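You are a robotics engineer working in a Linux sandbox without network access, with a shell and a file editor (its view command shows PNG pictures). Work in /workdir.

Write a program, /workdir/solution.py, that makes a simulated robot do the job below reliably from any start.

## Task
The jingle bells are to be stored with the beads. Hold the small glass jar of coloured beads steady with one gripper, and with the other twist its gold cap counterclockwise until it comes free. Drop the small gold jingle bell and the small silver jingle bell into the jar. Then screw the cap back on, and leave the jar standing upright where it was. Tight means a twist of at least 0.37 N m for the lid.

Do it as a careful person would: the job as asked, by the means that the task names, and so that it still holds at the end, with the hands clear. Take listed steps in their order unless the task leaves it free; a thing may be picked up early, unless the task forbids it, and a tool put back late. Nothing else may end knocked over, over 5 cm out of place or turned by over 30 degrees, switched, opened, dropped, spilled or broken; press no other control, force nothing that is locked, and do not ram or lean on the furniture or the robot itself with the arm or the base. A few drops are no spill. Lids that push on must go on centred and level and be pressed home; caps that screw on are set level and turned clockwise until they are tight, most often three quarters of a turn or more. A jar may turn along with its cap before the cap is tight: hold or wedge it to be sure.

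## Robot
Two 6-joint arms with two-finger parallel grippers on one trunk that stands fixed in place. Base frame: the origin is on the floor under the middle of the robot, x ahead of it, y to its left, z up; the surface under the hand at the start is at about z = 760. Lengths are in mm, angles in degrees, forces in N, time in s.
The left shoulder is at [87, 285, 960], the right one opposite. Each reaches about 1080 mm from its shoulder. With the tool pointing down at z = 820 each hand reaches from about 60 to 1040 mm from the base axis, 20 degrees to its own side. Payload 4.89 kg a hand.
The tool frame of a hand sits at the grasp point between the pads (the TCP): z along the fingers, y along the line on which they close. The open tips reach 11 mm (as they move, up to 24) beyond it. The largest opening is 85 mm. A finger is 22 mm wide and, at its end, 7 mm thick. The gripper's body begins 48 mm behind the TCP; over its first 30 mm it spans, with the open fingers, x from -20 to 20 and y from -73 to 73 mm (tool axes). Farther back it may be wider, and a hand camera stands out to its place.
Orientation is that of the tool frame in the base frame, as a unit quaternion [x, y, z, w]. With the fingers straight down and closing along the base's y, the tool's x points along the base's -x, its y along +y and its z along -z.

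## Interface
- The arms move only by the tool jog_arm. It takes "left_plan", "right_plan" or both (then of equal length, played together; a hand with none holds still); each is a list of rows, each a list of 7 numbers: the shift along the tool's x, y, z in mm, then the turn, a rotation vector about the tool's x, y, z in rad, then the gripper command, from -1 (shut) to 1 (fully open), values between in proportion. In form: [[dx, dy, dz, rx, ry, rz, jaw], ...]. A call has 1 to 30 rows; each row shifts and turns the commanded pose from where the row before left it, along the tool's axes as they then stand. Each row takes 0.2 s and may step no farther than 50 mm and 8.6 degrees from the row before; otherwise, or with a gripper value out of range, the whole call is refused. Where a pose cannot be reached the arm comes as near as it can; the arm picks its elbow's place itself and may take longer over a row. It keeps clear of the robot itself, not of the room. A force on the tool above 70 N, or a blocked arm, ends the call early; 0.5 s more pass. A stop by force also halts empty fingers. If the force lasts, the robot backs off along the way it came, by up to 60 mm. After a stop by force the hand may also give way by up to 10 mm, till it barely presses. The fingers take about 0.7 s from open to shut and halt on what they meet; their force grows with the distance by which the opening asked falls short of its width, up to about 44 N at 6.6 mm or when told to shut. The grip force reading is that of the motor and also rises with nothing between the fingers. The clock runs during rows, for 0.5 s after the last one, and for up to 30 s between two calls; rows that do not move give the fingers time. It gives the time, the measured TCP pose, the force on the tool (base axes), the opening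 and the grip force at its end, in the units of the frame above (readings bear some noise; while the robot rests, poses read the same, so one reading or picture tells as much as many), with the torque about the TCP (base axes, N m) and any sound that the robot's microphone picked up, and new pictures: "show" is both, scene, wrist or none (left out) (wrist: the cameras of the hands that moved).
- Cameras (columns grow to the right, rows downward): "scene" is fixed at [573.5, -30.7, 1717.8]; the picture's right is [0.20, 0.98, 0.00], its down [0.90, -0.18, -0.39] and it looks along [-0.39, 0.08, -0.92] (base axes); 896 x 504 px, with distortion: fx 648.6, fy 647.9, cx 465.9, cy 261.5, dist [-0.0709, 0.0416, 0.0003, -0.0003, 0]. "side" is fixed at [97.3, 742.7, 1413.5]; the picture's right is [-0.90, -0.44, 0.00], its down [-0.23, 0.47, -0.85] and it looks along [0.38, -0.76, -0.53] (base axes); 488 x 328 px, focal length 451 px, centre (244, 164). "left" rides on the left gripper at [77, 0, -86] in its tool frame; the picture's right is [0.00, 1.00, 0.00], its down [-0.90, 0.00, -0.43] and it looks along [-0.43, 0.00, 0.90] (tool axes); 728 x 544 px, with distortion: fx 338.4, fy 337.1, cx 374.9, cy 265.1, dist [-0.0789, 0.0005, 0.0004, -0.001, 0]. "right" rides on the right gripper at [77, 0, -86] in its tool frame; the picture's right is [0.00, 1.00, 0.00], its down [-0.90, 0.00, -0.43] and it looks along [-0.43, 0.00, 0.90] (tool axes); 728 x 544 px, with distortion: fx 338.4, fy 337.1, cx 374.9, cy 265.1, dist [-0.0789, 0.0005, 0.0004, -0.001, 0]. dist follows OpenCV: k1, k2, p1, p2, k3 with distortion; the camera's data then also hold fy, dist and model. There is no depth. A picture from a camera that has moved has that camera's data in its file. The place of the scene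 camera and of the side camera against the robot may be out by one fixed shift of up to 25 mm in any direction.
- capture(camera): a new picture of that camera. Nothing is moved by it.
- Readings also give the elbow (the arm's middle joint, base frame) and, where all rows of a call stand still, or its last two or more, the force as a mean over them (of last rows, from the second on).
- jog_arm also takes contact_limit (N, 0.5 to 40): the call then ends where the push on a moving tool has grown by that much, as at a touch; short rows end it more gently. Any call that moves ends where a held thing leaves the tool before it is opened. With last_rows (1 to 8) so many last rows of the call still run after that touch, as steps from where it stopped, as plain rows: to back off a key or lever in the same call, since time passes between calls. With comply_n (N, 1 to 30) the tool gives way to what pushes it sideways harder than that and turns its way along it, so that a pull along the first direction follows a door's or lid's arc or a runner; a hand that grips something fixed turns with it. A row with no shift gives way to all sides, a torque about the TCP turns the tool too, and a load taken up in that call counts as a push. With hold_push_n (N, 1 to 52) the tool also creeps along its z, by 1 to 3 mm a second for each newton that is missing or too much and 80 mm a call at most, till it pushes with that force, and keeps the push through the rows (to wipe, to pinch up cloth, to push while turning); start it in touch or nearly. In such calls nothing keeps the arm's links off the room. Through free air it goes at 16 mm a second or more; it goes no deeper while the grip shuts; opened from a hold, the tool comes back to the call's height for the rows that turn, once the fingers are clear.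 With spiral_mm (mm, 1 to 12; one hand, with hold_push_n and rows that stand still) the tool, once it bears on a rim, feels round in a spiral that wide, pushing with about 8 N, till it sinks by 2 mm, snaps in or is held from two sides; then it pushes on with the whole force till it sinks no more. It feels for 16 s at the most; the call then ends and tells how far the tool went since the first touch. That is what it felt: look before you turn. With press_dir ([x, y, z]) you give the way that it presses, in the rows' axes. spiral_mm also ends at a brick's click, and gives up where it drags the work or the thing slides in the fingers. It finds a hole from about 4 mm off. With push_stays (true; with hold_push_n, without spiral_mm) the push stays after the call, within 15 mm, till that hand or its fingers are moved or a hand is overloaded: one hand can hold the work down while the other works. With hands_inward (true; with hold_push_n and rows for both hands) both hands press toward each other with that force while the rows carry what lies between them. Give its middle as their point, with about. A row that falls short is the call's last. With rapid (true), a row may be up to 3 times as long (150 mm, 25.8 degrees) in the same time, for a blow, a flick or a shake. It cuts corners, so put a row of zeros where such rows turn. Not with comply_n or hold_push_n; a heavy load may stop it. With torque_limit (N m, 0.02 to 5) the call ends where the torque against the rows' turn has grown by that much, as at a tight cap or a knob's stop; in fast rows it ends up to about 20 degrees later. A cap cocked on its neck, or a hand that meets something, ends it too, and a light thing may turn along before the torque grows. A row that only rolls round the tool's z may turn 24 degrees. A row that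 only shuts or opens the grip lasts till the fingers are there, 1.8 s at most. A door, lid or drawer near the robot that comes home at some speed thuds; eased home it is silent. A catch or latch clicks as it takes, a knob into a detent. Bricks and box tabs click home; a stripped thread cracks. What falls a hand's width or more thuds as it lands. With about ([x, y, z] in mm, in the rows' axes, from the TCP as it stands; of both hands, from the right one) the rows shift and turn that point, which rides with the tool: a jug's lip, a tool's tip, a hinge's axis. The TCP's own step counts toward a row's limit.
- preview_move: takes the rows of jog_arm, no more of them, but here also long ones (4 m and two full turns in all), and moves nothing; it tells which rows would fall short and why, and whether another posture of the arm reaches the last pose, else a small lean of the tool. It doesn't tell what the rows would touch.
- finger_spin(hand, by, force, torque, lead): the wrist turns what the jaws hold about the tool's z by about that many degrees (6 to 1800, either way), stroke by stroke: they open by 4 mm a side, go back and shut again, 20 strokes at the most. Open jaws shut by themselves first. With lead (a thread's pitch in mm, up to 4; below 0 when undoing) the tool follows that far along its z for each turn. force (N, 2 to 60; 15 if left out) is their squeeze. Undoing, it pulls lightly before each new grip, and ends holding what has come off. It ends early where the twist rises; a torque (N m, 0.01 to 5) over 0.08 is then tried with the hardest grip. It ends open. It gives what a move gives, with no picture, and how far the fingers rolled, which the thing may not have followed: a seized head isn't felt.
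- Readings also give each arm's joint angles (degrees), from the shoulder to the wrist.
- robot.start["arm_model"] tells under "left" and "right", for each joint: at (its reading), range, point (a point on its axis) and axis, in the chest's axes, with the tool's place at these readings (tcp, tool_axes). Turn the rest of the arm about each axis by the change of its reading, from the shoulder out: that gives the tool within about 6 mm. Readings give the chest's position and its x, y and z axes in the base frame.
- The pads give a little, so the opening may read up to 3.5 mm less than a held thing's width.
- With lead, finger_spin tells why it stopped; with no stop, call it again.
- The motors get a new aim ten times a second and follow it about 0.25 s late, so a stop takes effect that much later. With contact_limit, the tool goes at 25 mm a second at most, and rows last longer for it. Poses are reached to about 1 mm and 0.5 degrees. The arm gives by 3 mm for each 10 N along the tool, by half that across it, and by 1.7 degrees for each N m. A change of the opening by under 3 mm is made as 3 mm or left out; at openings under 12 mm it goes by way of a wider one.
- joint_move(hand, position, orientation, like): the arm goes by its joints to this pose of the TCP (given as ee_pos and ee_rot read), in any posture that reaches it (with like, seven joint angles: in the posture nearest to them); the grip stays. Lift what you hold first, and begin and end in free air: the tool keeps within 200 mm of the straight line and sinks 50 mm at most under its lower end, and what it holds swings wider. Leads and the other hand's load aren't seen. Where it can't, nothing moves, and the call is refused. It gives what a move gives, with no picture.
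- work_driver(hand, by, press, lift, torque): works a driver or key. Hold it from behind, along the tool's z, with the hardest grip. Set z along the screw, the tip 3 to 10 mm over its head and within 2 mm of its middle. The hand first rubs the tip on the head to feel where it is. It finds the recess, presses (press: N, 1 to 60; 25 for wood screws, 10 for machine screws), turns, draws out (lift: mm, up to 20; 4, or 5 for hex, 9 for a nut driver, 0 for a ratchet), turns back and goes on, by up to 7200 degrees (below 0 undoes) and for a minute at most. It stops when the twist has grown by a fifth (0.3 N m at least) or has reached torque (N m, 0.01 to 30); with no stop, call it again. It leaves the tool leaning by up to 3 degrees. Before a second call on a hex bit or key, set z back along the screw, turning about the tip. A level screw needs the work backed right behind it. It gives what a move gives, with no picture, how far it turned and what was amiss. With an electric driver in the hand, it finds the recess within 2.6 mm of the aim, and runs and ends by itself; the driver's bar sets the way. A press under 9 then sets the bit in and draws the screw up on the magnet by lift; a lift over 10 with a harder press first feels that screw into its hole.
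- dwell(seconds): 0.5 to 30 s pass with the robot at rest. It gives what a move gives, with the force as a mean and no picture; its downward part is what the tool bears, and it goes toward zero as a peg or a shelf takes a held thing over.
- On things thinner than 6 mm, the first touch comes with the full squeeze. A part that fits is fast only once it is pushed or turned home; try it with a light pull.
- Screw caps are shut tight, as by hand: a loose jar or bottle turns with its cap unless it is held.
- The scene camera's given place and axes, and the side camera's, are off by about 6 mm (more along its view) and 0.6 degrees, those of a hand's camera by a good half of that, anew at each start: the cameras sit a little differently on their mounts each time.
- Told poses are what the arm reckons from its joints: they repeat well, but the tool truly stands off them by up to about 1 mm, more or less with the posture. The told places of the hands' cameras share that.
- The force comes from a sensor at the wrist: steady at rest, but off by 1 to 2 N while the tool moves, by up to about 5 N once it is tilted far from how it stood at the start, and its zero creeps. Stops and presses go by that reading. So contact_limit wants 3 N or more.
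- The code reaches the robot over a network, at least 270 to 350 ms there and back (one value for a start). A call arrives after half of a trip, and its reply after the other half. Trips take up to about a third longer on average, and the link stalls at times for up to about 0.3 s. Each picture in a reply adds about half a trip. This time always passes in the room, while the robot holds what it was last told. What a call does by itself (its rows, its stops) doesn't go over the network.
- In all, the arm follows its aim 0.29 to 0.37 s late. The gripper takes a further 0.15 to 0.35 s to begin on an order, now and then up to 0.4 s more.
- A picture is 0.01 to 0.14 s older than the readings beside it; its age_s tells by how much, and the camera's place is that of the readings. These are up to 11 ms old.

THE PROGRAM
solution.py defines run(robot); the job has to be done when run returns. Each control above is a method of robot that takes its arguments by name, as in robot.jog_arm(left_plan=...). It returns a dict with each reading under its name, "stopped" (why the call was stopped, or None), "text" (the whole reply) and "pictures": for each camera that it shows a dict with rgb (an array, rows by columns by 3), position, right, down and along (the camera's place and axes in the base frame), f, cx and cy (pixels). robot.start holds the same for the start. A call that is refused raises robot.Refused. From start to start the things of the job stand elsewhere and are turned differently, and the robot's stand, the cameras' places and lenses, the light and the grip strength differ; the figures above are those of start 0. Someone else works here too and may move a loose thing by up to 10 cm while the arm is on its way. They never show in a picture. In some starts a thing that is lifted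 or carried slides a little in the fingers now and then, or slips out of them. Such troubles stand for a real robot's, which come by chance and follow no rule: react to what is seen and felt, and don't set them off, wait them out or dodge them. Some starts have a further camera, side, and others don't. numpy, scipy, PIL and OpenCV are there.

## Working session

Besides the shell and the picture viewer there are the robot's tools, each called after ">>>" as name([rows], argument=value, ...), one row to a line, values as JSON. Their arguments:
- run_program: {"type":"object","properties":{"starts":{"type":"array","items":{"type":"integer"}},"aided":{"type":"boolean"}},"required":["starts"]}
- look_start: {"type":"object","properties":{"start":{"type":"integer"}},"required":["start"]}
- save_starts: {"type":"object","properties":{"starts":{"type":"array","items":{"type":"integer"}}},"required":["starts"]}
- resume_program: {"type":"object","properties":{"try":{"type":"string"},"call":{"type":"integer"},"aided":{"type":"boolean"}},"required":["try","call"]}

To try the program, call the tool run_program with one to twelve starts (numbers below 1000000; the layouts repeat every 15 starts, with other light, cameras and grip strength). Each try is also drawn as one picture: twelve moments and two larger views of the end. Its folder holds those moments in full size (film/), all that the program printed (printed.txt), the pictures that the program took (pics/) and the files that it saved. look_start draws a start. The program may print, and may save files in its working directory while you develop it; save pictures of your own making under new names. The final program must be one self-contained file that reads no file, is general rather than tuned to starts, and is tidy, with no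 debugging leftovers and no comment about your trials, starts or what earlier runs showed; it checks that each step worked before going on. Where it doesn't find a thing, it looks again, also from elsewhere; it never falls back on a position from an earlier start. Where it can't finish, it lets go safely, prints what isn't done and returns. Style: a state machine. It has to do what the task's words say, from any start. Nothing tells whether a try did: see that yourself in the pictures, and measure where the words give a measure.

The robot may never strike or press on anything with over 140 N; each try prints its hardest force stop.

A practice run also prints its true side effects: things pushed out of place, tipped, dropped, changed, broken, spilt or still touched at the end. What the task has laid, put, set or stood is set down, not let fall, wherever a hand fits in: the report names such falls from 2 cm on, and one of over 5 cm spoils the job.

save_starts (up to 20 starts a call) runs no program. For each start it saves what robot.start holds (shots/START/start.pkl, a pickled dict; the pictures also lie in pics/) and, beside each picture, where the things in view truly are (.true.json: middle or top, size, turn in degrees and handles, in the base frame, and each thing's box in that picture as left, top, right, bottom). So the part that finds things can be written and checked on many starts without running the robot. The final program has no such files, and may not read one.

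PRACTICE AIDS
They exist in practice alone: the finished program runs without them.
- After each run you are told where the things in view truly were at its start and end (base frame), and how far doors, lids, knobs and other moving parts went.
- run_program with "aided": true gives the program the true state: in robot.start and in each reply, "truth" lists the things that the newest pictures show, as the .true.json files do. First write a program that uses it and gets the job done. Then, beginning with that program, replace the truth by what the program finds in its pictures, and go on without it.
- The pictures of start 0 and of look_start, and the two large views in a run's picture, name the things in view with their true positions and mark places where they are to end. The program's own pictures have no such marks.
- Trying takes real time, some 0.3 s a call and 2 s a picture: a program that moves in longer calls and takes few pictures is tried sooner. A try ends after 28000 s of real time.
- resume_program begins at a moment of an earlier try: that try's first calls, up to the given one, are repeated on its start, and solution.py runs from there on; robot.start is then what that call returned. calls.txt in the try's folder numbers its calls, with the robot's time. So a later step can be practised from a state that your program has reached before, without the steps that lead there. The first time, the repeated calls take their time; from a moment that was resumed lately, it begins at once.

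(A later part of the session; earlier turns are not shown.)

```bash
cd /workdir; sed -n 1,330p src/50_job.py
```

```text
# ---------------------------------------------------------------- the job

def toward(xy, bearing, distance):
    return xy[:2] + distance * np.array([np.cos(np.radians(bearing)), np.sin(np.radians(bearing))])


def over(xy, z, yaw):
    """The pose from which a gold circle at the height z is looked at."""
    return make_pose(xy, max(z + LOOK, CARRY), yaw)


def apart(a, b):
    """Distance seen from above."""
    return float(np.linalg.norm(a[:2] - b[:2]))


class Job:
    """The state machine: each state is a method that returns the next one, or None at the end.

    survey > hold_jar > aim_at_cap > unscrew > park_cap > (pick_bell > drop_bell > check_bell, twice)
    > measure_neck > fetch_cap > set_cap > check_cap > hold_jar > aim_at_cap > tighten > check_tight > finish

    A step that fails leads back to an earlier one, and to the survey if a thing is out of sight.
    """

    def __init__(self, robot):
        self.link = Link(robot)
        self.holder, self.turner = self.link.hands
        self.bearing = None                             # of the hold, while the jar is held
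        self.jar = None                                 # x, y
        self.cap = None                                 # x, y while it lies on the table
        self.cap_top = CAP_TOP                          # its height while it is on the jar, else None
        self.cap_marks = None                           # how it sat in the fingers when it was taken
        self.opened = False                             # whether the cap has been turned at all
        self.twist = 0.0                                # with which it was screwed back on
        self.bells = {"gold": None, "silver": None}     # x, y of those that are still to be stored
        self.lost_bells = []
        self.failed_grasps = []
        self.views, self.clutter = [], NO_POSTS

    def run(self):
        state, visits = self.survey, Counter()
        try:
            while state:
                visits[state] += 1
                if visits[state] > MOST_VISITS:
                    raise Stuck(f"{state.__name__} keeps failing")
                state = state()
        except (Stuck, self.link.robot.Refused) as trouble:
            print(f"Stopped: {trouble}.")
            self.let_go()
        self.report()

    def next_step(self):
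        """The state that goes on from what has been done so far, with empty hands."""
        if self.cap_top is None:
            return self.pick_bell if self.bells else self.measure_neck
        return self.check_cap if self.opened else self.hold_jar

    def let_go(self):
        """Put back what is carried and take both hands away, as far as that can be done."""
        for step in (self.put_back, partial(self.withdraw, self.turner),
                     self.release_jar, partial(self.withdraw, self.holder)):
            try:
                step()
            except (Stuck, self.link.robot.Refused) as trouble:
                print(f"While letting go: {trouble}.")

    def report(self):
        undone = [f"the {kind} bell isn't in the jar" for kind in self.bells]
        undone += [f"the {kind} bell got out of sight and may not be in the jar" for kind in self.lost_bells]
        if self.opened and self.twist < TIGHT:
            undone.append("the cap isn't screwed on tight")
        if self.jar is None:
            undone.append("the jar isn't seen to stand upright")
        if undone:
            print("Not done: " + "; ".join(undone) + ".")
        else:
            print(f"Both bells are in the jar, and its cap is on with {self.twist:.2f} N m.")

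    # ------------------------------------------------------------ finding things

    @property
    def bell(self):
        """The kind of bell whose turn it is."""
        return next(iter(self.bells))

    def posts(self, *skipped):
        """All that stands on the table, as posts."""
        things = {kind: (xy, TABLE + 20, BELL_RADIUS + 1) for kind, xy in self.bells.items()}
        things["jar"] = self.jar, (self.cap_top or RIM) + 1, JAR_RADIUS
        things["cap"] = self.cap, TABLE + 15, CAP_RADIUS + 1
        return np.vstack([self.clutter] + [[*xy, top, radius] for name, (xy, top, radius) in things.items()
                                           if xy is not None and name not in skipped])

    def sweep(self, ahead, aside):
        """Take both hands round a rectangle above the table; the views of each."""
        shots = {hand: [] for hand in self.link.hands}
        for x, y in ((470, 30), (470, 120), (320, 120), (320, 30)):
            stations = {hand: make_pose((x + ahead, y + aside + 170 * hand.side), HIGH, 180) for hand in shots}
            self.link.jog({hand: hand.rows_through([at_height(hand.pose, max(hand.pose[2], HIGH)), station])
                           for hand, station in stations.items()})
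            for hand in shots:
                shots[hand].append(hand.picture())
        for hand in shots:
            if hand.camera_offset is None:
                views = [View(*shot) for shot in shots[hand]]
                hand.camera_offset = camera_offset(views, hand.position, hand.axes, hand.gap)
        return [[View(*shot, hand.axes @ hand.camera_offset) for shot in shots[hand]] for hand in shots]

    def take_stock(self, enough):
        """Find the things in the survey's views; returns the names of those that aren't found."""
        def place_of(find):
            place, support = agreed(self.views, find)
            return (place[:2] if support > enough else None), support

        tops = (None, CAP_TOP + CAP_LIFT, ON_RIM) if self.opened else (CAP_TOP,)
        (self.jar, _), self.cap_top = max(((place_of(partial(find_jars, top=top)), top) for top in tops),
                                          key=lambda option: option[0][1])
        self.cap = None if self.cap_top else place_of(find_laid_caps)[0]
        self.bells = {kind: place_of(partial(find_bells, kind=kind))[0] for kind in self.bells}
        wanted = {"jar": self.jar, "cap": self.cap_top or self.cap, **self.bells}
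        return [name for name, place in wanted.items() if place is None]

    def map_clutter(self, sweeps):
        """Note what else stands on the table."""
        self.clutter = NO_POSTS
        things, posts = self.posts(), find_posts(sweeps)
        posts = posts[(cdist(posts[:, :2], things[:, :2]) > things[:, 3] + 20).all(axis=1)]
        posts[posts[:, 2] > TABLE + 85, 2:] = TABLE + 230, 35      # the top of a thin, tall thing hardly shows
        self.clutter = posts

    def sight(self, hand, find, xy):
        """The thing's place in a new picture: where it was, or else where it surely is now; or None."""
        view = hand.look()
        for reach, least in ((12, 0.35), (STRAY, 0.6)):
            found = [(sure, place) for place, sure in find(view, xy - reach, xy + reach)
                     if sure > least and apart(place, xy) < reach]
            if found:
                return max(found, key=lambda item: item[0])[1][:2]
        return None

    def hover(self, find, xy, pose_over):
        """Bring the turning hand over a thing, following it if it has been moved; its place, or None."""
        hand = self.turner
        for _ in range(4):
            pose = pose_over(xy)
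            others = [make_pose(toward(xy, pose[3] + turn, -40), RIM + 110, pose[3] + turn) for turn in (0, -70, 70)]
            free = [other for other in others if hand.room([other], self.posts(), self.holder.shape()) > 0]
            for viewpoint in [pose] + free:
                hand.travel(viewpoint, self.posts())
                if hand.lost_load():
                    return None
                seen = self.sight(hand, find, xy)
                if seen is not None:
                    break
            else:
                return None
            if apart(seen, xy) < 4:
                hand.travel(pose, self.posts())
                return seen
            xy = seen
        return None

    def measure(self, fit, xy, z, yaws, height_known):
        """(x, y, z) of a gold circle, or None. With the hand turned two ways, the camera's error drops out."""
        hand, views, terms = self.turner, [], []
        for yaw in yaws:
            hand.travel(over(xy, z, yaw), self.posts())
            views.append(hand.look())
            terms.append(np.hstack([np.eye(2), hand.axes[:2, :2]]))
        place = np.r_[xy, z]
        for reach in (9.0, 6.0, 5.0):
            seen, shares = zip(*(fit(view, place, reach) for view in views))
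            x, y, along, across = np.linalg.solve(np.vstack(terms), np.array(seen)[:, :2].ravel())
            depth = views[0].position[2] - place[2]
            error = along if height_known else hand.sight_error * depth
            place = np.array([x, y, place[2] - (along - error) * depth / SIGHT_BASE])
        note("   shares", np.array(shares), along, across)
        if min(shares) < 0.4 or abs(across) > 4 or abs(error) > 6:
            return None
        hand.sight_error = error / depth
        return place

    def free_yaws(self, xy, z, name):
        """Two yaws, a quarter turn apart, from which a circle is looked at; the last has room to grip it."""
        hand, posts, other = self.turner, self.posts(name), self.holder.shape()
        looking, gripping = {}, {}
        for yaw in range(45, 316, 15):
            hidden = name == "cap" and apart(toward(xy, yaw, 40), self.jar) < JAR_RADIUS + 15
            looking[yaw] = min(hand.room([over(xy, z, yaw)], posts, other, CAP_GAP), 20) - 15 * hidden
            gripping[yaw] = min(hand.room([make_pose(xy, z + CAP_GRIP, yaw)], posts, other, CAP_GAP), 20)

        def merit(pair):
            rooms = np.array([looking[pair[0]], looking[pair[1]], gripping[pair[1]]])
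            turns = abs(pair[0] - hand.pose[3]) + abs(pair[1] - 180) + abs(pair[0] - 180) / 2
            return rooms.sum() + 3 * np.minimum(rooms, 0).sum() - 0.03 * turns

        first, last = max(((a, b) for a in looking for b in looking if abs(a - b) == 90), key=merit)
        if min(looking[first], looking[last], gripping[last]) < -OVERLAP:
            raise Stuck(f"there is no room to get at the {name}")
        return first, last

    def pinpoint(self, name, find, fit, xy, z, height_known):
        """Follow a gold circle with the open turning hand and measure it; (x, y, z), or None."""
        self.turner.asked_gap = CAP_GAP
        seen = self.hover(find, xy, lambda place: over(place, z, self.free_yaws(place, z, name)[0]))
        return None if seen is None else self.measure(fit, seen, z, self.free_yaws(seen, z, name), height_known)

    def cap_in_fingers(self, view):
        """Where the middle of the cap's top seems to be, along the tool's x and y."""
        hand = self.turner
        centre = hand.position + CAP_GRIP * hand.axes[:, 2]
        arc = view.bearing(centre) + np.radians(np.linspace(-60, 60, 30))
        place, _ = fit_circle(view, centre, CAP_RADIUS, arc, falling_edge, 7.0)
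        return (place - centre) @ hand.axes[:, :2]

    # ------------------------------------------------------------ choosing poses

    def hold_pose(self, bearing):
        return backed(make_pose(self.jar, HOLD_HEIGHT, bearing, HOLD_TILT), HOLD_SETBACK)

    def plan_hold(self):
        """The hand and the bearing that leave most room, for its way in and for the other hand's strokes."""
        posts, options = self.posts("jar"), []
        for holder in self.link.hands:
            turner = holder.other
            away = turner.shape_at_rest()
            for angle in np.arange(15, 100, 7.5):
                bearing = 180 + holder.side * angle
                hold = self.hold_pose(bearing)
                way = [backed(hold, share * STAND_OFF) for share in (1.0, 0.5, 0.0)]
                way_in = holder.room([at_height(way[0], RIM + 80), *way], posts, away, OPEN)
                if way_in > 0:
                    _, links = holder.shape(hold, holder.seed(hold))
                    strokes = [make_pose(self.jar, CAP_TOP + above, bearing + share * STROKE) for above, share in
                               ((LOOK, 1), (LOOK, -1), (CAP_GRIP, -1), (CAP_GRIP, 0), (CAP_GRIP, 1))]
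                    working = turner.room(strokes, posts, (links, links), CAP_GAP)
                    score = min(way_in, 25) + min(working, 15) + 2 * min(working, 0) - 0.05 * abs(angle - 55)
                    options.append((score + 5 * (holder is self.holder), bearing, holder))
        score, bearing, holder = max(options, key=lambda option: option[0], default=(-np.inf, None, None))
        if not np.isfinite(score):
            raise Stuck("there is no room to hold the jar")
        return holder, bearing

    def choose_turner(self, xy):
        """Change hands if the other one gets at a place better, and take the idle one out of the way."""
        def room(hand):
            poses = [make_pose(xy, z, 180) for z in (CARRY, TABLE + 20)]
            return min(hand.room(poses, NO_POSTS, hand.other.shape_at_rest()), 10)

        if room(self.holder) > room(self.turner):
            self.holder, self.turner = self.turner, self.holder
        self.withdraw(self.holder)

    def parking_pose(self):
        """Where the cap is best laid down: on bare table, near the jar and clear of everything; or None."""
        hand, posts, other = self.turner, self.posts(), self.holder.shape()
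        options = []
        for xy in [toward(self.jar, bearing, distance) for distance in (105, 135, 170, 210)
                   for bearing in range(0, 360, 20)]:
            spare = (cdist([xy], posts[:, :2])[0] - posts[:, 3]).min() - CAP_RADIUS
            if spare > 15 and is_bare(self.views, xy, CAP_RADIUS + 25):
                merit = min(spare, 45) / 2 + 8 * is_bare(self.views, xy, CAP_RADIUS + 55) - 0.08 * apart(xy, hand.pose)
                for turn in (0, np.copysign(45, 180 - hand.pose[3])):
                    pose = make_pose(xy, TABLE + CAP_HEIGHT + CAP_GRIP, hand.pose[3] + turn)
                    room = hand.room([backed(pose, 80), pose], posts, other, CAP_GAP)
                    if room > 3:
                        options.append((merit + min(room, 25) - 0.04 * abs(turn), pose))
        return max(options, key=lambda option: option[0], default=(0, None))[1]

    def bell_grasp(self, xy):
        """The pose that takes the bell with most room for the hand; it leans only where it has to."""
        hand, posts, other = self.turner, self.posts(self.bell), self.holder.shape()
        options = []
        for tilt in (90, 75, 105, 60):
            for yaw in range(75, 286, 15):
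                pose = backed(make_pose(xy, BELL_HEIGHT + 0.14 * abs(tilt - 90), yaw, tilt), BELL_GRIP)
                room = hand.room([backed(pose, LOOK - BELL_GRIP), pose], posts, other, BELL_GAP)
                score = min(room, 25) + 2 * min(room, 0) - 0.03 * abs(yaw - 180) - 0.4 * abs(tilt - 90)
                failures = sum(np.abs(pose - failed).max() < 20 for failed in self.failed_grasps)
                options.append((score - 10 * failures, room, pose))
            score, room, pose = max(options, key=lambda option: option[0])
            if score > 12:
                break
        if room < -OVERLAP:
            raise Stuck(f"there is no room to get at the {self.bell} bell")
        return pose

    # ------------------------------------------------------------ small actions

    def withdraw(self, hand):
        if hand.load is None:
            hand.asked_gap = OPEN
        if apart(hand.pose, hand.rest) > 10:
            hand.travel(hand.rest, self.posts())

    def release_jar(self):
        if self.bearing is not None:
            self.holder.grip(OPEN)
            self.bearing = None
            self.holder.move(backed(self.holder.pose, STAND_OFF), step=15)

    def take_cap(self, xy, top, yaw):
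        """Grip the cap by its wall; whether it is between the fingers."""
        hand, pose = self.turner, make_pose(xy, top + CAP_GRIP, yaw)
        if hand.pose[2] > pose[2] + 8:
            if hand.move(at_height(pose, hand.pose[2]), pose, step=5, contact_limit=8):
                return False
        else:
            hand.move(pose)
        hand.settle(pose, 0.5)
        return hand.close_on("cap")

    def leave(self, gap):
        """Open the turning hand and draw it back."""
        hand = self.turner
        hand.load = None
        hand.grip(gap)
        hand.move(backed(hand.pose, LOOK - CAP_GRIP), step=15)

    def set_down(self, pose):
        """Carry the load to a pose, lower it until it is borne and let go; whether that was done."""
        hand = self.turner
        hand.travel(at_height(pose, max(pose[2] + 12, CARRY)), self.posts())
        if not hand.lost_load() and not hand.move(at_height(pose, pose[2] + 12), step=5, contact_limit=6):
            hand.move(at_height(pose, pose[2] - 12), step=1.5, contact_limit=4)
        if hand.lost_load() or hand.position[2] > pose[2] + 11:
```

```bash
cd /workdir; sed -n 331,640p src/50_job.py; cat src/90_spy.py src/95_inject.py; cat chk.py
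```

```text
            return False
        self.leave(CAP_GAP if hand.load == "cap" else BELL_GAP)
        return True

    def put_back(self):
        """Set the turning hand's load, if any, down where it was taken."""
        hand = self.turner
        if hand.load and (hand.lost_load() or not self.set_down(hand.load_source)):
            self.leave(CAP_GAP)

    # ------------------------------------------------------------ states

    def survey(self):
        """Look the table over with both hands, from more places as long as something is missing."""
        if self.views:
            self.withdraw(self.turner)
            self.release_jar()
            self.withdraw(self.holder)
        sweeps = []
        for ahead, aside in ((0, 0), (60, -170), (60, 170), (210, 0)):
            sweeps += self.sweep(ahead, aside)
            self.views = sum(sweeps, [])
            missing = self.take_stock(enough=0.7 if ahead else 1.1)
            if not missing:
                break
        self.map_clutter(sweeps)
        for name in missing:
            if name not in self.bells or not self.opened:
                raise Stuck(f"can't find the {name}" + " bell" * (name in self.bells))
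            del self.bells[name]
            self.lost_bells.append(name)
        return self.next_step()

    def recover_load(self):
        hand = self.turner
        print(f"The {hand.load} slipped out of the fingers; looking for it.")
        hand.load = None
        hand.move(backed(hand.pose, 25), step=10)
        return self.survey

    def hold_jar(self):
        """Come in from the side, looking at each stage whether the jar is still there, and grip it."""
        hand, bearing = self.plan_hold()
        self.holder, self.turner = hand, hand.other
        self.withdraw(self.turner)
        hand.asked_gap = OPEN
        start = backed(self.hold_pose(bearing), STAND_OFF)
        hand.travel(at_height(start, RIM + 80), self.posts())
        for distance in (STAND_OFF, STAND_OFF / 2, 0.0, None):
            seen = self.sight(hand, partial(find_jars, top=self.cap_top), self.jar)
            if seen is None or apart(seen, self.jar) > (10 if distance == STAND_OFF else 6):
                break
            self.jar = seen
            if distance is None:
                if hand.close_on("jar"):
                    self.bearing = bearing
                    return self.aim_at_cap
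            elif hand.move(backed(self.hold_pose(bearing), distance), step=15, contact_limit=8):
                break
        hand.grip(OPEN)
        hand.move(start if hand.pose[2] < start[2] else hand.pose, at_height(start, RIM + 80), step=20)
        if seen is None:
            return self.survey
        self.jar = seen
        return self.hold_jar

    def aim_at_cap(self):
        """Measure the cap of the held jar, so that the strokes turn it about its own axis."""
        self.turner.asked_gap = CAP_GAP
        swing = STROKE if self.bells else -STROKE
        yaws = self.bearing + swing, self.bearing - swing
        top = self.measure(fit_cap, self.jar, self.cap_top, yaws, height_known=True)
        if top is None:
            return self.survey
        self.jar = top[:2]
        return self.unscrew if self.bells else self.tighten

    def unscrew(self):
        """Turn the cap counterclockwise stroke by stroke, until it follows a light pull."""
        hand = self.turner
        self.opened, self.twist = True, 0.0
        for _ in range(12):
            if not self.take_cap(self.jar, self.cap_top, self.bearing - STROKE):
                break
            self.cap_top += np.clip(CAP_TOP + CAP_LIFT + 1 - self.cap_top, 0, THREAD_PITCH * STROKE / 180)
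            end = make_pose(self.jar, self.cap_top + CAP_GRIP, self.bearing + STROKE)
            hand.move(end, rest=2)
            hand.carry("cap")
            before = hand.position[2]
            hand.move(backed(end, 3), step=1.5, rest=2)
            if hand.position[2] - before > 2 and not hand.lost_load():
                self.cap_top = None
                hand.move(at_height(end, CARRY), step=4)
                return self.park_cap
            hand.load = None
            if hand.lost_grip():
                hand.grip(CAP_GAP)
            hand.move(end)
            hand.grip(CAP_GAP)
        self.leave(CAP_GAP)
        return self.survey

    def park_cap(self):
        """Lay the cap on the table and let go of the jar."""
        hand = self.turner
        if hand.lost_load():
            return self.recover_load
        pose = self.parking_pose()
        if pose is None:
            if self.bearing is None:
                raise Stuck("there is no room for the cap")
            self.release_jar()
            self.withdraw(self.holder)
            return self.park_cap
        if not self.set_down(pose):
            if not hand.lost_load():
                self.clutter = np.vstack([self.clutter, [*pose[:2], hand.position[2] - CAP_GRIP, CAP_RADIUS]])
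                hand.move(at_height(pose, CARRY))
            return self.park_cap
        self.cap = self.sight(hand, find_laid_caps, pose[:2])
        self.release_jar()
        self.withdraw(self.holder)
        return self.survey if self.cap is None else self.next_step()

    def pick_bell(self):
        self.choose_turner(self.bells[self.bell])
        hand, kind = self.turner, self.bell
        hand.asked_gap = BELL_GAP

        def pose_over(xy):
            self.bells[kind] = xy
            return backed(self.bell_grasp(xy), LOOK - BELL_GRIP)

        seen = self.hover(partial(find_bells, kind=kind), self.bells[kind], pose_over)
        if seen is None:
            return self.survey
        grasp = backed(hand.pose, BELL_GRIP - LOOK) + np.r_[seen - self.bells[kind], 0, 0, 0]
        self.bells[kind] = seen
        hand.move(backed(grasp, 35), grasp, step=5, contact_limit=6)
        if not hand.close_on("bell"):
            self.failed_grasps.append(grasp)
            self.leave(BELL_GAP)
            return self.survey
        hand.carry("bell")
        self.bells[kind] = None
        hand.move(backed(grasp, 27), step=10)
        return self.drop_bell

    def drop_bell(self):
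        """Carry the bell over the open jar and let it fall in from just above the rim."""
        hand = self.turner
        yaw = float(np.clip(hand.pose[3], 135, 225))

        def pose_over(xy):
            self.jar = xy
            return make_pose(toward(xy, yaw, -10), RING_HEIGHT + LOOK, yaw)

        seen = None if hand.lost_load() else self.hover(find_open_jars, self.jar, pose_over)
        if seen is not None and not hand.lost_load():
            self.jar = seen
            hand.move(make_pose(seen, RIM + 39, yaw), make_pose(seen, RIM + 27, yaw), step=5, contact_limit=4)
        if hand.lost_load():
            return self.recover_load
        if seen is None or hand.pose[2] > RIM + 30:
            self.put_back()
            return self.survey
        hand.load = None
        hand.grip(BELL_GAP)
        hand.move(at_height(hand.pose, RING_HEIGHT + LOOK))
        return self.check_bell

    def check_bell(self):
        """The bell is stored if the jar still stands under the hand and the bell doesn't lie beside it."""
        view = self.turner.look()
        _, share = fit_ring(view, np.r_[self.jar, RING_HEIGHT], reach=8.0)
        strays = [place for place, sure in find_bells(view, self.jar - STRAY, self.jar + STRAY, self.bell)
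                  if sure > 0.6 and apart(view.onto_plane(place, TABLE + 35), self.jar) > JAR_RADIUS]
        if share < 0.4 or strays:
            return self.survey
        del self.bells[self.bell]
        return self.next_step()

    def measure_neck(self):
        self.choose_turner(self.cap)
        ring = self.pinpoint("jar", find_open_jars, fit_ring, self.jar, RING_HEIGHT, height_known=False)
        if ring is None:
            return self.survey
        self.jar = ring[:2]
        return self.fetch_cap

    def fetch_cap(self):
        """Take the cap off the table by its very middle."""
        hand = self.turner
        top = self.pinpoint("cap", find_laid_caps, fit_cap, self.cap, TABLE + CAP_HEIGHT, height_known=True)
        if top is None:
            return self.survey
        self.cap = top[:2]
        if not self.take_cap(self.cap, top[2], hand.pose[3]):
            self.leave(CAP_GAP)
            return self.survey
        self.cap, self.cap_marks = None, self.cap_in_fingers(hand.look())
        hand.carry("cap")
        hand.move(backed(hand.pose, 12), step=6)
        return self.set_cap

    def set_cap(self):
        """Lower the cap over the neck; where it lands on the rim, lift it and try a little to the side."""
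        hand, on_rim = self.turner, ON_RIM + CAP_GRIP
        yaw = float(np.clip(hand.pose[3], 135, 225))
        if not hand.lost_load():
            hand.travel(make_pose(self.jar, CARRY, yaw), self.posts())
        if hand.lost_load():
            return self.recover_load
        view = hand.look()
        ring, share = fit_ring(view, np.r_[self.jar, RING_HEIGHT], arc=60)
        slide = np.abs(self.cap_in_fingers(view) - self.cap_marks).max()
        note("set_cap", ring[:2] - self.jar, share, slide)
        if share < 0.4 or apart(ring, self.jar) > 4:
            seen = self.hover(find_open_jars, self.jar, lambda xy: make_pose(toward(xy, yaw, -45), CARRY + 15, yaw))
            self.jar = self.jar if seen is None else seen
            return self.park_cap
        if slide > 1.5:
            return self.park_cap
        places = [toward(self.jar, bearing, distance) for distance, count in ((0.0, 1), (1.3, 6), (2.4, 11))
                  for bearing in np.arange(count) * 360 / count]
        for xy in places:
            pose = make_pose(xy, on_rim + 2.5, yaw)
            hand.move(at_height(hand.pose, max(hand.pose[2], pose[2])), pose, step=5, rest=1)
            hand.settle(pose)
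            if not hand.lost_load():
                hand.move(at_height(pose, CAP_TOP + CAP_GRIP - 1), step=1.0, contact_limit=4)
            if hand.lost_load():
                return self.recover_load
            if hand.position[2] < on_rim - 4:
                self.cap_top = CAP_TOP + CAP_LIFT
                self.leave(CAP_GAP)
                return self.check_cap
        hand.move(backed(pose, 10), step=5)
        return self.park_cap

    def check_cap(self):
        """A cap that is to be turned has to sit low and level; one that lies on the rim is lifted off."""
        self.withdraw(self.holder)
        hand, find = self.turner, partial(find_jars, top=self.cap_top)
        top = self.pinpoint("jar", find, fit_cap, self.jar, self.cap_top, height_known=False)
        note("check_cap", None if top is None else top - np.r_[self.jar, CAP_TOP])
        if top is None:
            return self.survey
        self.jar, self.cap_top = top[:2], top[2]
        if self.cap_top < CAP_TOP + CAP_LIFT + 2.5:
            return self.hold_jar
        if not self.take_cap(self.jar, self.cap_top, hand.pose[3]):
            self.leave(CAP_GAP)
            return self.check_cap
        self.cap_top = None
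        hand.carry("cap")
        hand.move(at_height(hand.pose, CARRY), step=4)
        return self.park_cap

    def tighten(self):
        """Turn the cap clockwise under a light push until the twist rises, then on in small steps."""
        hand, start, end = self.turner, self.bearing + STROKE, self.bearing - STROKE
        snug, twist = False, 0.0
        for _ in range(10):
            if not self.take_cap(self.jar, self.cap_top, start):
                self.leave(CAP_GAP)
                return self.survey
            if snug:
                idle = hand.read("torque")[2]
                while twist < FIRM and hand.pose[3] > end:
                    hand.move(hand.pose - [0, 0, 0, 3, 0], rest=2)
                    twist = max(twist, hand.read("torque")[2] - idle)
                break
            snug = hand.move(make_pose(hand.pose, hand.pose[2], end), turn=5, hold_push_n=5, torque_limit=0.3)
            self.cap_top = max(CAP_TOP, self.cap_top - THREAD_PITCH * (start - hand.pose[3]) / 360)
            hand.grip(CAP_GAP)
            hand.take_measured_pose()
        self.leave(CAP_GAP)
        self.twist = twist
        return self.check_tight

    def check_tight(self):
        """A cap that took the twist high up on the neck is cocked; that one, or a slack one, comes off again."""
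        yaws = self.bearing + STROKE, self.bearing - STROKE
        top = self.measure(fit_cap, self.jar, CAP_TOP + 1, yaws, height_known=False)
        note("check_tight", self.twist, None if top is None else top[2] - CAP_TOP)
        if top is not None:
            self.jar, self.cap_top = top[:2], top[2]
        return self.finish if self.twist > TIGHT + 0.06 and self.cap_top < CAP_TOP + 2.2 else self.unscrew

    def finish(self):
        """Let go, and see that the jar stands where it was held."""
        self.withdraw(self.turner)
        self.release_jar()
        seen = self.sight(self.holder, partial(find_jars, top=CAP_TOP), self.jar)
        self.withdraw(self.holder)
        if seen is None:
            self.views = sum(self.sweep(0, 0), [])
            self.take_stock(enough=0.7)


def run(robot):
    Job(robot).run()


import json, time
LOG = open('log.txt', 'w')
def note(*a):
    print(*[np.round(x, 2).tolist() if isinstance(x, (np.ndarray, float)) else x for x in a], file=LOG, flush=True)
class Spy:
    """dev only: logs calls, truth and pictures"""
    def __init__(s, robot):
        s.r, s.start, s.Refused = robot, robot.start, robot.Refused
        s.things, s.tag, s.count, s.n = {}, 'start', {}, 0
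        s.log = open('piclog.jsonl', 'w'); s.last = robot.start
        s.note(robot.start)
    def note(s, r):
        seen = {}
        for t in r.get('truth', []):
            if 'centre' in t: seen.setdefault(t['name'], []).append(t)
        for n, ts in seen.items():
            if n not in ('bead jar', 'lid', 'jingle bell', 'bead bowl', 'ornament stand'): continue
            old = s.things.setdefault(n, [])
            D = lambda a, b: np.linalg.norm(np.subtract(a['centre'], b['centre']))
            if len(old) == 2 and len(ts) == 2:
                if D(old[0], ts[0]) + D(old[1], ts[1]) > D(old[0], ts[1]) + D(old[1], ts[0]): ts = ts[::-1]
                pairs = [(0, ts[0]), (1, ts[1])]
            elif len(old) < len(ts):
                s.things[n] = ts; continue
            else:
                pairs = [(int(np.argmin([D(o, t) for o in old])), t) for t in ts]
            for i, t in pairs:
                if D(old[i], t) > 1.5 or abs(old[i]['tilt'] - t['tilt']) > 2:
                    note('   MOVED', n, i, old[i]['centre'], '->', t['centre'], 'tilt', t['tilt'])
                old[i] = t
        for c in r.get('pictures', {}):
            s.count[c] = s.count.get(c, -1) + 1
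            k = c if c in ('left', 'right') else 'left'
            s.log.write(json.dumps(dict(cam=c, n=s.count[c], tag=s.tag, call=s.n, things=s.things, pos=s.last[k + '_ee_pos'], rot=s.last[k + '_ee_rot'], gap=s.last[k + '_finger_gap'])) + '\n'); s.log.flush()
    def __getattr__(s, name):
        def call(**k):
            r = getattr(s.r, name)(**k); s.n += 1
            if 'time' in r and name != 'capture':
                s.last = r
                extra = [l[:170] for l in r['text'].split('\n') if not l.startswith(('left_', 'right_', 'time', 'chest', 'left joints', 'right joints'))]
                for h in ('left', 'right'):
                    if h + '_plan' in k or name != 'jog_arm':
                        A = Rotation.from_quat(r[h + '_ee_rot']).as_matrix()
                        note(' #%d %.0fs %s n%d' % (s.n, r['time'], h[0], len(k.get(h + '_plan', []))), r[h + '_ee_pos'], 'yaw %.1f' % (np.degrees(np.arctan2(A[0, 1], -A[1, 1])) % 360), 'F', r[h + '_wrist_force'], 'T', r[h + '_torque'], 'gap', r[h + '_finger_gap'], ' '.join(extra))
            s.note(r)
            return r
        return call
TRAIL = []
def _wrap(name, state):
    f = getattr(Job, name)
    def g(self, *a, **k):
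        if state: self.link.robot.tag = name; note('==', name); TRAIL.append(name)
        r = f(self, *a, **k)
        if not state: note('  ->', name, r if not isinstance(r, tuple) else [getattr(x, 'name', x) for x in r], *([self.jar, self.cap, self.bells] if name == 'take_stock' else []))
        return r
    g.__name__ = name; setattr(Job, name, g)
for _n in ('survey recover_load hold_jar aim_at_cap unscrew park_cap pick_bell drop_bell check_bell measure_neck fetch_cap set_cap check_cap tighten check_tight finish ' + globals().get('MORE_STATES', '')).split(): _wrap(_n, True)
for _n in 'sight measure take_stock plan_hold parking_pose bell_grasp cap_in_fingers free_yaws'.split(): _wrap(_n, False)
def run(robot):
    spy = Spy(robot)
    try: Job(spy).run()
    finally:
        t = ' '.join(TRAIL)
        for a, b in (('survey hold_jar aim_at_cap unscrew park_cap', 'OPEN'), ('pick_bell drop_bell check_bell', 'BELL'), ('measure_neck fetch_cap set_cap check_cap', 'CAP'), ('hold_jar aim_at_cap tighten check_tight finish', 'CLOSE')): t = t.replace(a, b)
        print(t)

# dev only: self-made faults to exercise the recovery paths. FAULTS maps the layout's jar place to a list of faults
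def _fault_list(robot):
    jar = [t for t in robot.start['truth'] if t['name'] == 'bead jar'][0]['centre']
    return list(FAULTS[min(FAULTS, key=lambda k: np.hypot(k[0] - jar[0], k[1] - jar[1]))])
_jog = Link.jog
def jog(self, plans, **o):
    job = self.job
    for f in list(job.faults):
        hand = job.turner
        if f[0] == 'slip' and f[1] == self.robot.tag and hand in plans and hand.load:
            # ('slip', state, condition on xyz relative to the jar)
            p, A, rows = hand.position, hand.axes, plans[hand]
            for i, r in enumerate(rows):
                p = p + A @ r[:3]; A = A @ Rotation.from_rotvec(r[3:6]).as_matrix()
                if f[2](apart(p, job.jar), p[2]):
                    job.faults.remove(f); note('INJECT slip', f[1], p)
                    jaw = 2 * (hand.gap + 14) / OPEN - 1
                    k = max(0, i - 1)
                    new = rows[:k] + [r[:6] + [jaw] for r in rows[k:i + 2]]
                    _jog(self, {hand: new}); _jog(self, {hand: [hand.still_row()]}); hand.take_measured_pose()
                    return 'left the tool'
    return _jog(self, plans, **o)
Link.jog = jog
def _hook(name):
    f0 = getattr(Job, name)
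    def g(self):
        for f in list(self.faults):
            if f[0] == 'before' and f[1] == name:
                self.faults.remove(f); note('INJECT before', name); r = f[2](self)
                if callable(r): return r
                break
        return f0(self)
    g.__name__ = name; setattr(Job, name, g)
for _n in 'hold_jar aim_at_cap unscrew park_cap pick_bell drop_bell measure_neck fetch_cap set_cap check_cap tighten check_tight'.split(): _hook(_n)
_init = Job.__init__
def init(self, robot):
    _init(self, robot); self.link.job = self; self.faults = _fault_list(robot)
Job.__init__ = init
def shift(what, dx, dy):
    def f(job):
        if what == 'bell': job.bells[job.bell] = job.bells[job.bell] + [dx, dy]
        else: setattr(job, what, getattr(job, what) + [dx, dy])
    return f
def on_rim(dx, dy):
    def f(job):
        h = job.turner; p = make_pose(job.jar + [dx, dy], CARRY, float(np.clip(h.pose[3], 135, 225)))
        h.travel(p, job.posts()); h.move(at_height(p, 860), step=1.0, contact_limit=4)
        job.cap_top = CAP_TOP + CAP_LIFT; job.leave(CAP_GAP); return job.check_cap
    return f
def swap(job):
    ph = Job.plan_hold
    def plan(self):
        self.link.hands, keep = self.link.hands, self.link.hands[0].room
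        left = self.link.hands[0]
        left.room = lambda poses, posts, other, gap=None: -1 if gap == OPEN else keep(poses, posts, other, gap)
        try: return ph(self)
        finally: del left.room
    job.plan_hold = plan.__get__(job)
"""compact digest of dev logs: things that jumped, pecks, stops"""
import sys,re,glob,numpy as np
for run in sys.argv[1:]:
    L=open(run+'/log.txt').read().split('\n'); st=''; out=[]; known={}
    for l in L:
        if l.startswith('== '): st=l[3:]
        n=[float(x) for x in re.findall(r'-?\d+\.?\d*',l.split(' ',4)[-1] if l.startswith('  ->') else '')]
        if l.startswith('  -> take_stock'):
            n=[float(x) for x in re.findall(r'-?\d+\.\d*',l)]; pts=[np.array(n[i:i+2]) for i in range(0,len(n),2)]
            out.append('stock'+str([p.round().astype(int).tolist() for p in pts]).replace(' ',''))
        if l.startswith('  -> parking_pose') and n: pts.append(np.array(n[:2]))
        if l.startswith('  -> sight'):
            if not n: out.append(st+':NONE'); continue
            d=min(np.linalg.norm(p-n[:2]) for p in pts)
            if d>5.5: out.append('%s:jump%.0f'%(st,d)); pts.append(np.array(n[:2]))
        if l.startswith(' #') and 'stopped' in l and st not in('set_cap','park_cap','tighten'): out.append(st+':STOP '+l[l.index('stopped'):][:70])
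        if 'out of reach' in l: out.append(st+':SHORT')
        if re.search('sound|thud|click|heard',l): out.append(st+':'+l[l.index('gap')+8:][:60])
    print(run.split('/')[-1],' '.join(out))
```

```bash
cd /workdir; ls runs; grep -n -A60 'INJECT' runs/013_start1/log.txt | sed -n 1,140p | cut -c1-220
```

```text
002_start0
003_start0
004_start0
005_start0
006_start0
007_start0
008_start1
008_start10
008_start11
008_start12
008_start2
008_start3
008_start4
008_start5
008_start6
008_start7
008_start8
008_start9
009_start2
010_start18
010_start23
010_start24
010_start27
010_start28
010_start29
011_start30
011_start31
011_start34
011_start35
011_start36
011_start37
011_start40
011_start41
012_start0
012_start1
012_start2
012_start6
012_start8
013_start0
013_start1
013_start12
013_start2
013_start6
55:INJECT slip unscrew [396.07, 153.75, 876.9]
56- #52 116s r n4 [396.4, 154.3, 880.4] yaw 277.6 F [0.0, 0.0, 0.2] T [0.01, -0.01, 0.0] gap 65.7 
57-   MOVED lid 0 [396.0, 154.0, 851.0] -> [397.0, 154.0, 847.0] tilt 0
58- #53 118s r n1 [396.3, 154.3, 880.4] yaw 277.6 F [0.0, 0.1, 0.2] T [-0.01, -0.02, -0.01] gap 0.0 
59-== park_cap
60-== recover_load
61- #54 119s r n3 [396.0, 154.0, 904.9] yaw 277.5 F [-0.2, 0.1, -0.2] T [-0.03, -0.04, -0.01] gap 0.0 
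62-== survey
63- #55 126s r n26 [398.0, -480.6, 1078.1] yaw 180.0 F [-0.4, 0.1, 0.5] T [0.01, -0.05, 0.0] gap 85.3 
64- #56 127s l n1 [399.1, 157.0, 799.2] yaw 232.5 F [2.7, 0.2, -0.5] T [-0.11, 0.11, -0.21] gap 85.3 
65- #57 130s l n8 [461.2, 238.7, 836.3] yaw 232.4 F [2.5, 0.1, -0.4] T [-0.11, 0.09, -0.2] gap 85.3 
66- #58 134s l n19 [400.2, 479.4, 1079.8] yaw 180.0 F [-0.1, 0.0, -0.1] T [0.03, -0.01, -0.01] gap 85.3 
67- #59 138s l n11 [469.7, 200.1, 1079.3] yaw 180.0 F [-0.1, 0.3, -0.3] T [-0.04, -0.01, 0.0] gap 85.3 
68- #59 138s r n11 [469.2, -141.3, 1079.3] yaw 180.0 F [-0.1, 0.2, 0.7] T [-0.04, -0.03, 0.01] gap 85.3 
69- #62 141s l n4 [469.7, 290.3, 1080.0] yaw 180.0 F [-0.2, -0.3, -0.3] T [0.06, -0.03, 0.0] gap 85.3 
70- #62 141s r n4 [469.1, -51.4, 1079.9] yaw 180.0 F [-0.2, 0.0, 0.2] T [0.01, -0.04, 0.0] gap 85.3 
71- #65 146s l n6 [321.1, 290.1, 1079.3] yaw 180.0 F [-0.3, 0.3, -0.1] T [-0.04, -0.02, -0.01] gap 85.3 
72- #65 146s r n6 [320.2, -50.9, 1079.2] yaw 180.0 F [0.0, -0.4, 0.8] T [0.05, 0.0, 0.01] gap 85.3 
73- #68 148s l n4 [320.3, 199.5, 1079.8] yaw 180.0 F [0.0, 0.5, -0.1] T [-0.08, 0.03, 0.0] gap 85.3 
74- #68 148s r n4 [319.2, -140.2, 1078.3] yaw 180.0 F [-0.5, 0.2, 0.4] T [-0.04, -0.06, 0.0] gap 85.3 
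75-  -> take_stock [] [395.51, 154.17] None {'gold': array([367.75,  -9.  ]), 'silver': array([338.05255175,  54.80759063])}
76-== check_cap
77- #71 165s l n10 [400.0, 479.9, 1079.3] yaw 180.0 F [0.3, 0.5, -0.5] T [-0.08, 0.05, 0.0] gap 85.3 
78-  -> free_yaws [180, 90]
79- #72 170s r n15 [396.2, 153.5, 913.4] yaw 180.0 F [0.1, -0.1, 0.7] T [0.01, 0.01, 0.02] gap 65.9 
80-  -> sight [395.33, 153.92]
81-  -> free_yaws [180, 90]
82- #74 172s r n2 [396.2, 153.5, 913.3] yaw 180.0 F [-0.1, -0.1, 0.5] T [0.03, -0.01, 0.02] gap 65.9 
83- #76 176s r n12 [395.7, 153.7, 913.1] yaw 90.0 F [-0.1, -0.1, 0.4] T [0.01, -0.01, 0.01] gap 65.9 
84-   shares [0.94, 1.0] -0.23 0.09
85-  -> measure [396.0, 153.77, 852.38]
86-check_cap [0.5, -0.4, 2.38]
87-== hold_jar
88-  -> plan_hold ['left', np.float64(232.5)]
89- #78 182s r n25 [398.5, -481.2, 1078.5] yaw 180.1 F [-0.1, 0.1, 0.2] T [-0.02, -0.01, -0.01] gap 85.3 
90- #79 187s l n17 [461.3, 238.4, 927.7] yaw 232.4 F [2.7, 0.7, -0.3] T [-0.14, 0.09, -0.16] gap 85.3 
91-  -> sight [395.43, 153.41]
92- #81 192s l n7 [461.3, 238.5, 836.0] yaw 232.5 F [2.8, 0.4, -0.3] T [-0.11, 0.08, -0.19] gap 85.3 
93-  -> sight [395.58, 153.19]
94- #83 196s l n4 [430.2, 196.5, 817.5] yaw 232.5 F [2.7, 0.9, -0.7] T [-0.17, 0.13, -0.14] gap 85.3 
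95-  -> sight [395.76, 152.96]
96- #85 199s l n4 [398.5, 155.5, 799.0] yaw 232.5 F [2.7, 0.5, -0.4] T [-0.12, 0.1, -0.2] gap 85.3 
97-  -> sight [396.1, 153.24]
98- #87 202s l n1 [398.6, 155.7, 799.1] yaw 232.5 F [2.7, 0.6, -0.1] T [-0.09, 0.08, -0.19] gap 58.8 
99-== aim_at_cap
100- #88 208s r n25 [396.3, 152.6, 912.4] yaw 277.4 F [0.0, -0.4, 0.3] T [0.06, -0.03, 0.01] gap 65.9 
101- #90 212s r n12 [396.5, 152.4, 912.0] yaw 187.3 F [-0.4, -0.3, 0.2] T [0.03, -0.05, 0.0] gap 65.9 
102-   shares [0.82, 1.0] -0.63 0.27
103-  -> measure [396.64, 153.37, 852.38]
104-== unscrew
105- #92 216s r n11 [396.7, 153.2, 862.6] yaw 187.5 F [-0.2, -0.3, 0.7] T [0.04, -0.03, 0.02] gap 65.9 
106- #93 218s r n1 [396.7, 153.5, 862.8] yaw 187.5 F [-0.3, 0.0, 0.6] T [0.05, -0.02, 0.01] gap 50.4 
107- #94 222s r n14 [398.0, 151.0, 863.7] yaw 274.1 F [1.4, -6.5, 1.1] T [-0.05, 0.06, -1.85] gap 50.4 
108-   MOVED bead jar 0 [397.0, 153.0, 804.0] -> [398.0, 157.0, 804.0] tilt 1
109-   MOVED lid 0 [397.0, 153.0, 847.0] -> [398.0, 158.0, 847.0] tilt 1
110- #95 224s r n4 [397.4, 151.5, 866.4] yaw 277.7 F [1.6, -4.5, 0.0] T [-0.05, -0.04, -0.03] gap 50.4 
111-   MOVED lid 0 [398.0, 158.0, 847.0] -> [397.0, 158.0, 850.0] tilt 1
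112- #96 226s r n5 [397.0, 153.0, 884.4] yaw 277.5 F [-0.4, 0.0, 0.2] T [-0.01, -0.07, -0.01] gap 50.4 
113-   MOVED lid 0 [397.0, 158.0, 850.0] -> [397.0, 159.0, 868.0] tilt 1
114-== park_cap
115-  -> parking_pose [291.64, 153.37, 783.8, 232.5, 90.0]
--
137:INJECT slip drop_bell [406.57, 153.63, 903.47]
138- #111 265s r n19 [406.0, 153.1, 892.3] yaw 179.9 F [-0.5, -0.2, 1.0] T [0.02, -0.08, 0.01] gap 29.3 
139-   MOVED jingle bell 0 [369.0, -11.0, 797.0] -> [397.0, 174.0, 797.0] tilt 109
140- #112 266s r n1 [406.2, 153.1, 892.4] yaw 179.9 F [-0.5, -0.4, 0.8] T [0.05, -0.09, 0.02] gap 0.0 
141-== recover_load
142- #113 268s r n3 [406.0, 153.1, 916.9] yaw 179.9 F [0.2, 0.1, -0.2] T [-0.01, 0.01, -0.01] gap 0.0 
143-== survey
144- #114 274s r n25 [399.7, -481.3, 1078.4] yaw 180.0 F [0.3, -0.1, 0.6] T [0.01, 0.05, 0.01] gap 85.3 
145- #115 278s l n11 [469.8, 199.1, 1079.9] yaw 180.2 F [0.0, 0.5, -0.1] T [-0.07, 0.01, -0.01] gap 85.3 
146- #115 278s r n11 [469.0, -141.2, 1079.1] yaw 179.9 F [0.1, 0.0, 0.2] T [0.0, -0.01, 0.01] gap 85.3 
147- #118 280s l n4 [469.9, 289.5, 1079.5] yaw 180.1 F [-0.1, 0.6, -0.5] T [-0.09, -0.01, -0.01] gap 85.3 
148- #118 280s r n4 [468.5, -51.4, 1079.6] yaw 180.0 F [0.4, 0.1, 0.4] T [-0.02, 0.04, 0.0] gap 85.3 
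149- #121 284s l n6 [320.1, 289.4, 1079.3] yaw 180.2 F [-0.3, 0.3, -0.1] T [-0.05, -0.05, 0.0] gap 85.3 
150- #121 284s r n6 [319.7, -51.5, 1079.2] yaw 179.9 F [0.1, -0.3, -0.1] T [0.05, 0.0, 0.0] gap 85.3 
151- #124 287s l n4 [320.0, 199.6, 1079.1] yaw 180.1 F [0.0, 0.6, -0.4] T [-0.08, 0.01, -0.01] gap 85.3 
152- #124 287s r n4 [319.0, -141.5, 1078.2] yaw 179.9 F [0.1, 0.3, 0.4] T [-0.03, 0.01, 0.01] gap 85.3 
153-  -> take_stock ['gold'] [397.16, 155.13] [295.85, 159.22] {'gold': None, 'silver': array([338.14874339,  54.76153132])}
154- #127 298s l n9 [530.8, 30.1, 1080.2] yaw 180.1 F [-0.4, 1.0, 0.0] T [-0.15, -0.03, -0.02] gap 85.3 
155- #127 298s r n9 [530.7, -310.6, 1079.7] yaw 180.0 F [-0.5, 0.5, 0.4] T [-0.08, -0.08, 0.0] gap 85.3 
156- #130 302s l n4 [530.1, 120.1, 1079.8] yaw 180.2 F [0.1, 0.3, -0.3] T [-0.03, 0.02, -0.02] gap 85.3 
157- #130 302s r n4 [530.1, -221.3, 1079.2] yaw 179.9 F [0.1, -0.4, 0.1] T [0.05, 0.0, 0.0] gap 85.3 
158- #133 306s l n6 [380.5, 119.8, 1079.3] yaw 180.2 F [-0.4, 0.4, -0.4] T [-0.04, -0.05, 0.0] gap 85.3 
159- #133 306s r n6 [380.7, -221.0, 1078.2] yaw 179.9 F [0.0, -0.5, 0.0] T [0.07, -0.01, 0.02] gap 85.3 
160- #136 310s l n4 [381.0, 31.0, 1079.5] yaw 180.2 F [-0.2, 0.9, -0.3] T [-0.12, -0.04, -0.01] gap 85.3 
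161- #136 310s r n4 [380.4, -310.9, 1078.3] yaw 180.0 F [0.1, 0.3, 0.3] T [-0.03, 0.01, 0.01] gap 85.3 
162-  -> take_stock ['gold'] [397.49, 155.22] [296.03, 159.56] {'gold': None, 'silver': array([338.03697689,  54.88054197])}
163- #139 328s l n12 [530.4, 369.4, 1080.0] yaw 180.2 F [-0.3, 0.8, 0.0] T [-0.11, -0.02, 0.0] gap 85.3 
164- #139 328s r n12 [528.5, 29.8, 1080.4] yaw 179.9 F [-0.3, -0.2, 0.2] T [0.04, -0.05, -0.01] gap 85.3 
165- #142 332s l n4 [530.2, 459.7, 1079.8] yaw 180.1 F [-0.7, 0.7, -0.1] T [-0.1, -0.09, 0.0] gap 85.3 
166- #142 332s r n4 [528.1, 119.4, 1080.3] yaw 179.9 F [0.1, -0.6, 0.0] T [0.07, 0.0, 0.0] gap 85.3 
167- #145 336s l n6 [380.7, 460.6, 1079.4] yaw 180.2 F [-0.3, 0.4, -0.3] T [-0.05, -0.05, -0.01] gap 85.3 
168- #145 336s r n6 [378.9, 119.3, 1079.1] yaw 179.9 F [-0.2, -0.7, 0.1] T [0.09, -0.03, 0.0] gap 85.3 
169- #148 339s l n4 [381.1, 370.2, 1079.1] yaw 180.2 F [-0.3, 1.2, 0.0] T [-0.16, -0.03, 0.0] gap 85.3 
170- #148 339s r n4 [379.8, 29.1, 1079.6] yaw 179.9 F [0.2, 0.1, 0.3] T [-0.04, 0.02, 0.0] gap 85.3 
171-  -> take_stock ['gold'] [397.27, 155.56] [295.93, 159.82] {'gold': None, 'silver': array([337.96157078,  55.30920898])}
172- #151 364s l n11 [679.7, 201.6, 1081.0] yaw 180.2 F [-0.4, 0.3, -0.4] T [-0.03, -0.05, -0.01] gap 85.3 
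173- #151 364s r n11 [678.4, -139.6, 1080.2] yaw 179.9 F [-0.4, -0.5, 0.4] T [0.07, -0.05, 0.0] gap 85.3 
174- #154 368s l n4 [680.2, 290.5, 1080.1] yaw 180.2 F [-0.3, 0.5, -0.3] T [-0.08, -0.04, 0.0] gap 85.3 
175- #154 368s r n4 [679.1, -50.9, 1080.9] yaw 179.9 F [0.1, 0.1, 0.2] T [-0.02, 0.01, 0.01] gap 85.3 
176-   MOVED jingle bell 0 [398.0, 174.0, 797.0] -> [402.0, 172.0, 797.0] tilt 73
177- #157 372s l n6 [530.5, 290.5, 1080.0] yaw 180.2 F [-0.2, 0.3, -0.2] T [-0.04, -0.02, 0.0] gap 85.3 
178- #157 372s r n6 [529.4, -50.8, 1079.7] yaw 179.9 F [0.1, -0.3, 0.6] T [0.04, 0.0, 0.01] gap 85.3 
179- #160 374s l n4 [530.5, 199.5, 1079.4] yaw 180.2 F [-0.1, 1.1, -0.2] T [-0.16, 0.0, -0.02] gap 85.3 
180- #160 374s r n4 [529.4, -140.6, 1079.4] yaw 179.9 F [-0.1, 0.3, -0.2] T [-0.05, -0.01, -0.01] gap 85.3 
181-  -> take_stock ['gold'] [397.32, 155.61] [295.93, 159.82] {'gold': None, 'silver': array([337.96157078,  55.30920898])}
182-== pick_bell
183- #163 408s l n10 [399.7, 479.8, 1079.7] yaw 180.1 F [-0.4, 0.0, -0.6] T [0.01, -0.04, -0.01] gap 85.3 
184-  -> bell_grasp [337.96, 55.31, 786.5, 180.0, 90.0]
185- #164 412s r n16 [338.2, 55.1, 826.9] yaw 179.9 F [0.0, -0.3, 1.0] T [0.03, 0.0, 0.01] gap 36.4 
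186-  -> sight [338.28, 54.31]
187- #166 416s r n9 [338.9, 53.8, 785.6] yaw 179.9 F [0.4, 0.1, 0.8] T [-0.01, 0.04, 0.01] gap 36.4 
188- #167 417s r n1 [338.9, 53.8, 785.6] yaw 179.9 F [0.2, -0.1, 0.5] T [0.0, 0.02, 0.02] gap 15.3 
189- #168 419s r n3 [338.8, 53.9, 812.7] yaw 179.9 F [0.0, 0.3, -0.3] T [-0.05, -0.01, 0.0] gap 15.3 
190-   MOVED jingle bell 1 [340.0, 54.0, 770.0] -> [340.0, 54.0, 797.0] tilt 1
191-== drop_bell
192- #169 423s r n17 [407.0, 155.2, 891.1] yaw 179.9 F [0.0, 0.1, 0.7] T [0.0, -0.01, 0.01] gap 15.3 
193-   MOVED jingle bell 1 [340.0, 54.0, 797.0] -> [408.0, 155.0, 876.0] tilt 0
194-  -> sight [397.16, 154.97]
195- #171 426s r n6 [396.8, 154.1, 874.6] yaw 179.9 F [0.1, -0.4, 0.1] T [0.05, 0.01, 0.02] gap 15.3 
196-   MOVED jingle bell 1 [408.0, 155.0, 876.0] -> [398.0, 154.0, 859.0] tilt 0
197- #172 427s r n1 [396.8, 154.1, 874.6] yaw 179.9 F [0.3, -0.5, 0.4] T [0.06, 0.03, 0.03] gap 36.0 
--
224:INJECT before set_cap
225- #191 461s r n19 [401.8, 157.7, 883.9] yaw 180.1 F [0.3, 0.1, 0.4] T [-0.01, 0.03, 0.02] gap 50.4 
226-   MOVED lid 0 [297.0, 158.0, 779.0] -> [403.0, 158.0, 868.0] tilt 0
227- #192 465s r n24 [401.9, 158.0, 871.8] yaw 180.1 F [0.0, -0.6, 0.4] T [0.1, 0.0, 0.02] gap 50.4 stopped in row 16 (right hand): the force on the tool changed by as much as was asked; the commanded pose now lies on th
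228-   MOVED lid 0 [403.0, 158.0, 868.0] -> [403.0, 158.0, 856.0] tilt 0
229- #193 466s r n1 [402.0, 158.0, 871.8] yaw 180.1 F [0.0, -0.5, 0.1] T [0.08, 0.0, 0.02] gap 65.9 
230-   MOVED lid 0 [403.0, 158.0, 856.0] -> [540.0, 225.0, 768.0] tilt 0
231- #194 468s r n4 [401.3, 158.1, 921.4] yaw 180.1 F [0.6, -0.3, -0.5] T [0.04, 0.08, 0.0] gap 65.9 
232-== check_cap
233-  -> free_yaws [180, 90]
234- #195 470s r n3 [396.5, 154.6, 912.8] yaw 180.1 F [-0.2, -0.2, 0.6] T [0.03, -0.05, 0.02] gap 65.9 
235-  -> sight None
236- #197 473s r n4 [435.6, 155.2, 957.8] yaw 180.1 F [-0.4, -0.4, 0.2] T [0.05, -0.07, 0.01] gap 65.9 
237-  -> sight None
238- #199 476s r n10 [408.4, 117.2, 958.2] yaw 109.7 F [0.3, -0.1, 0.2] T [0.01, 0.04, 0.01] gap 65.9 
239-  -> sight None
```

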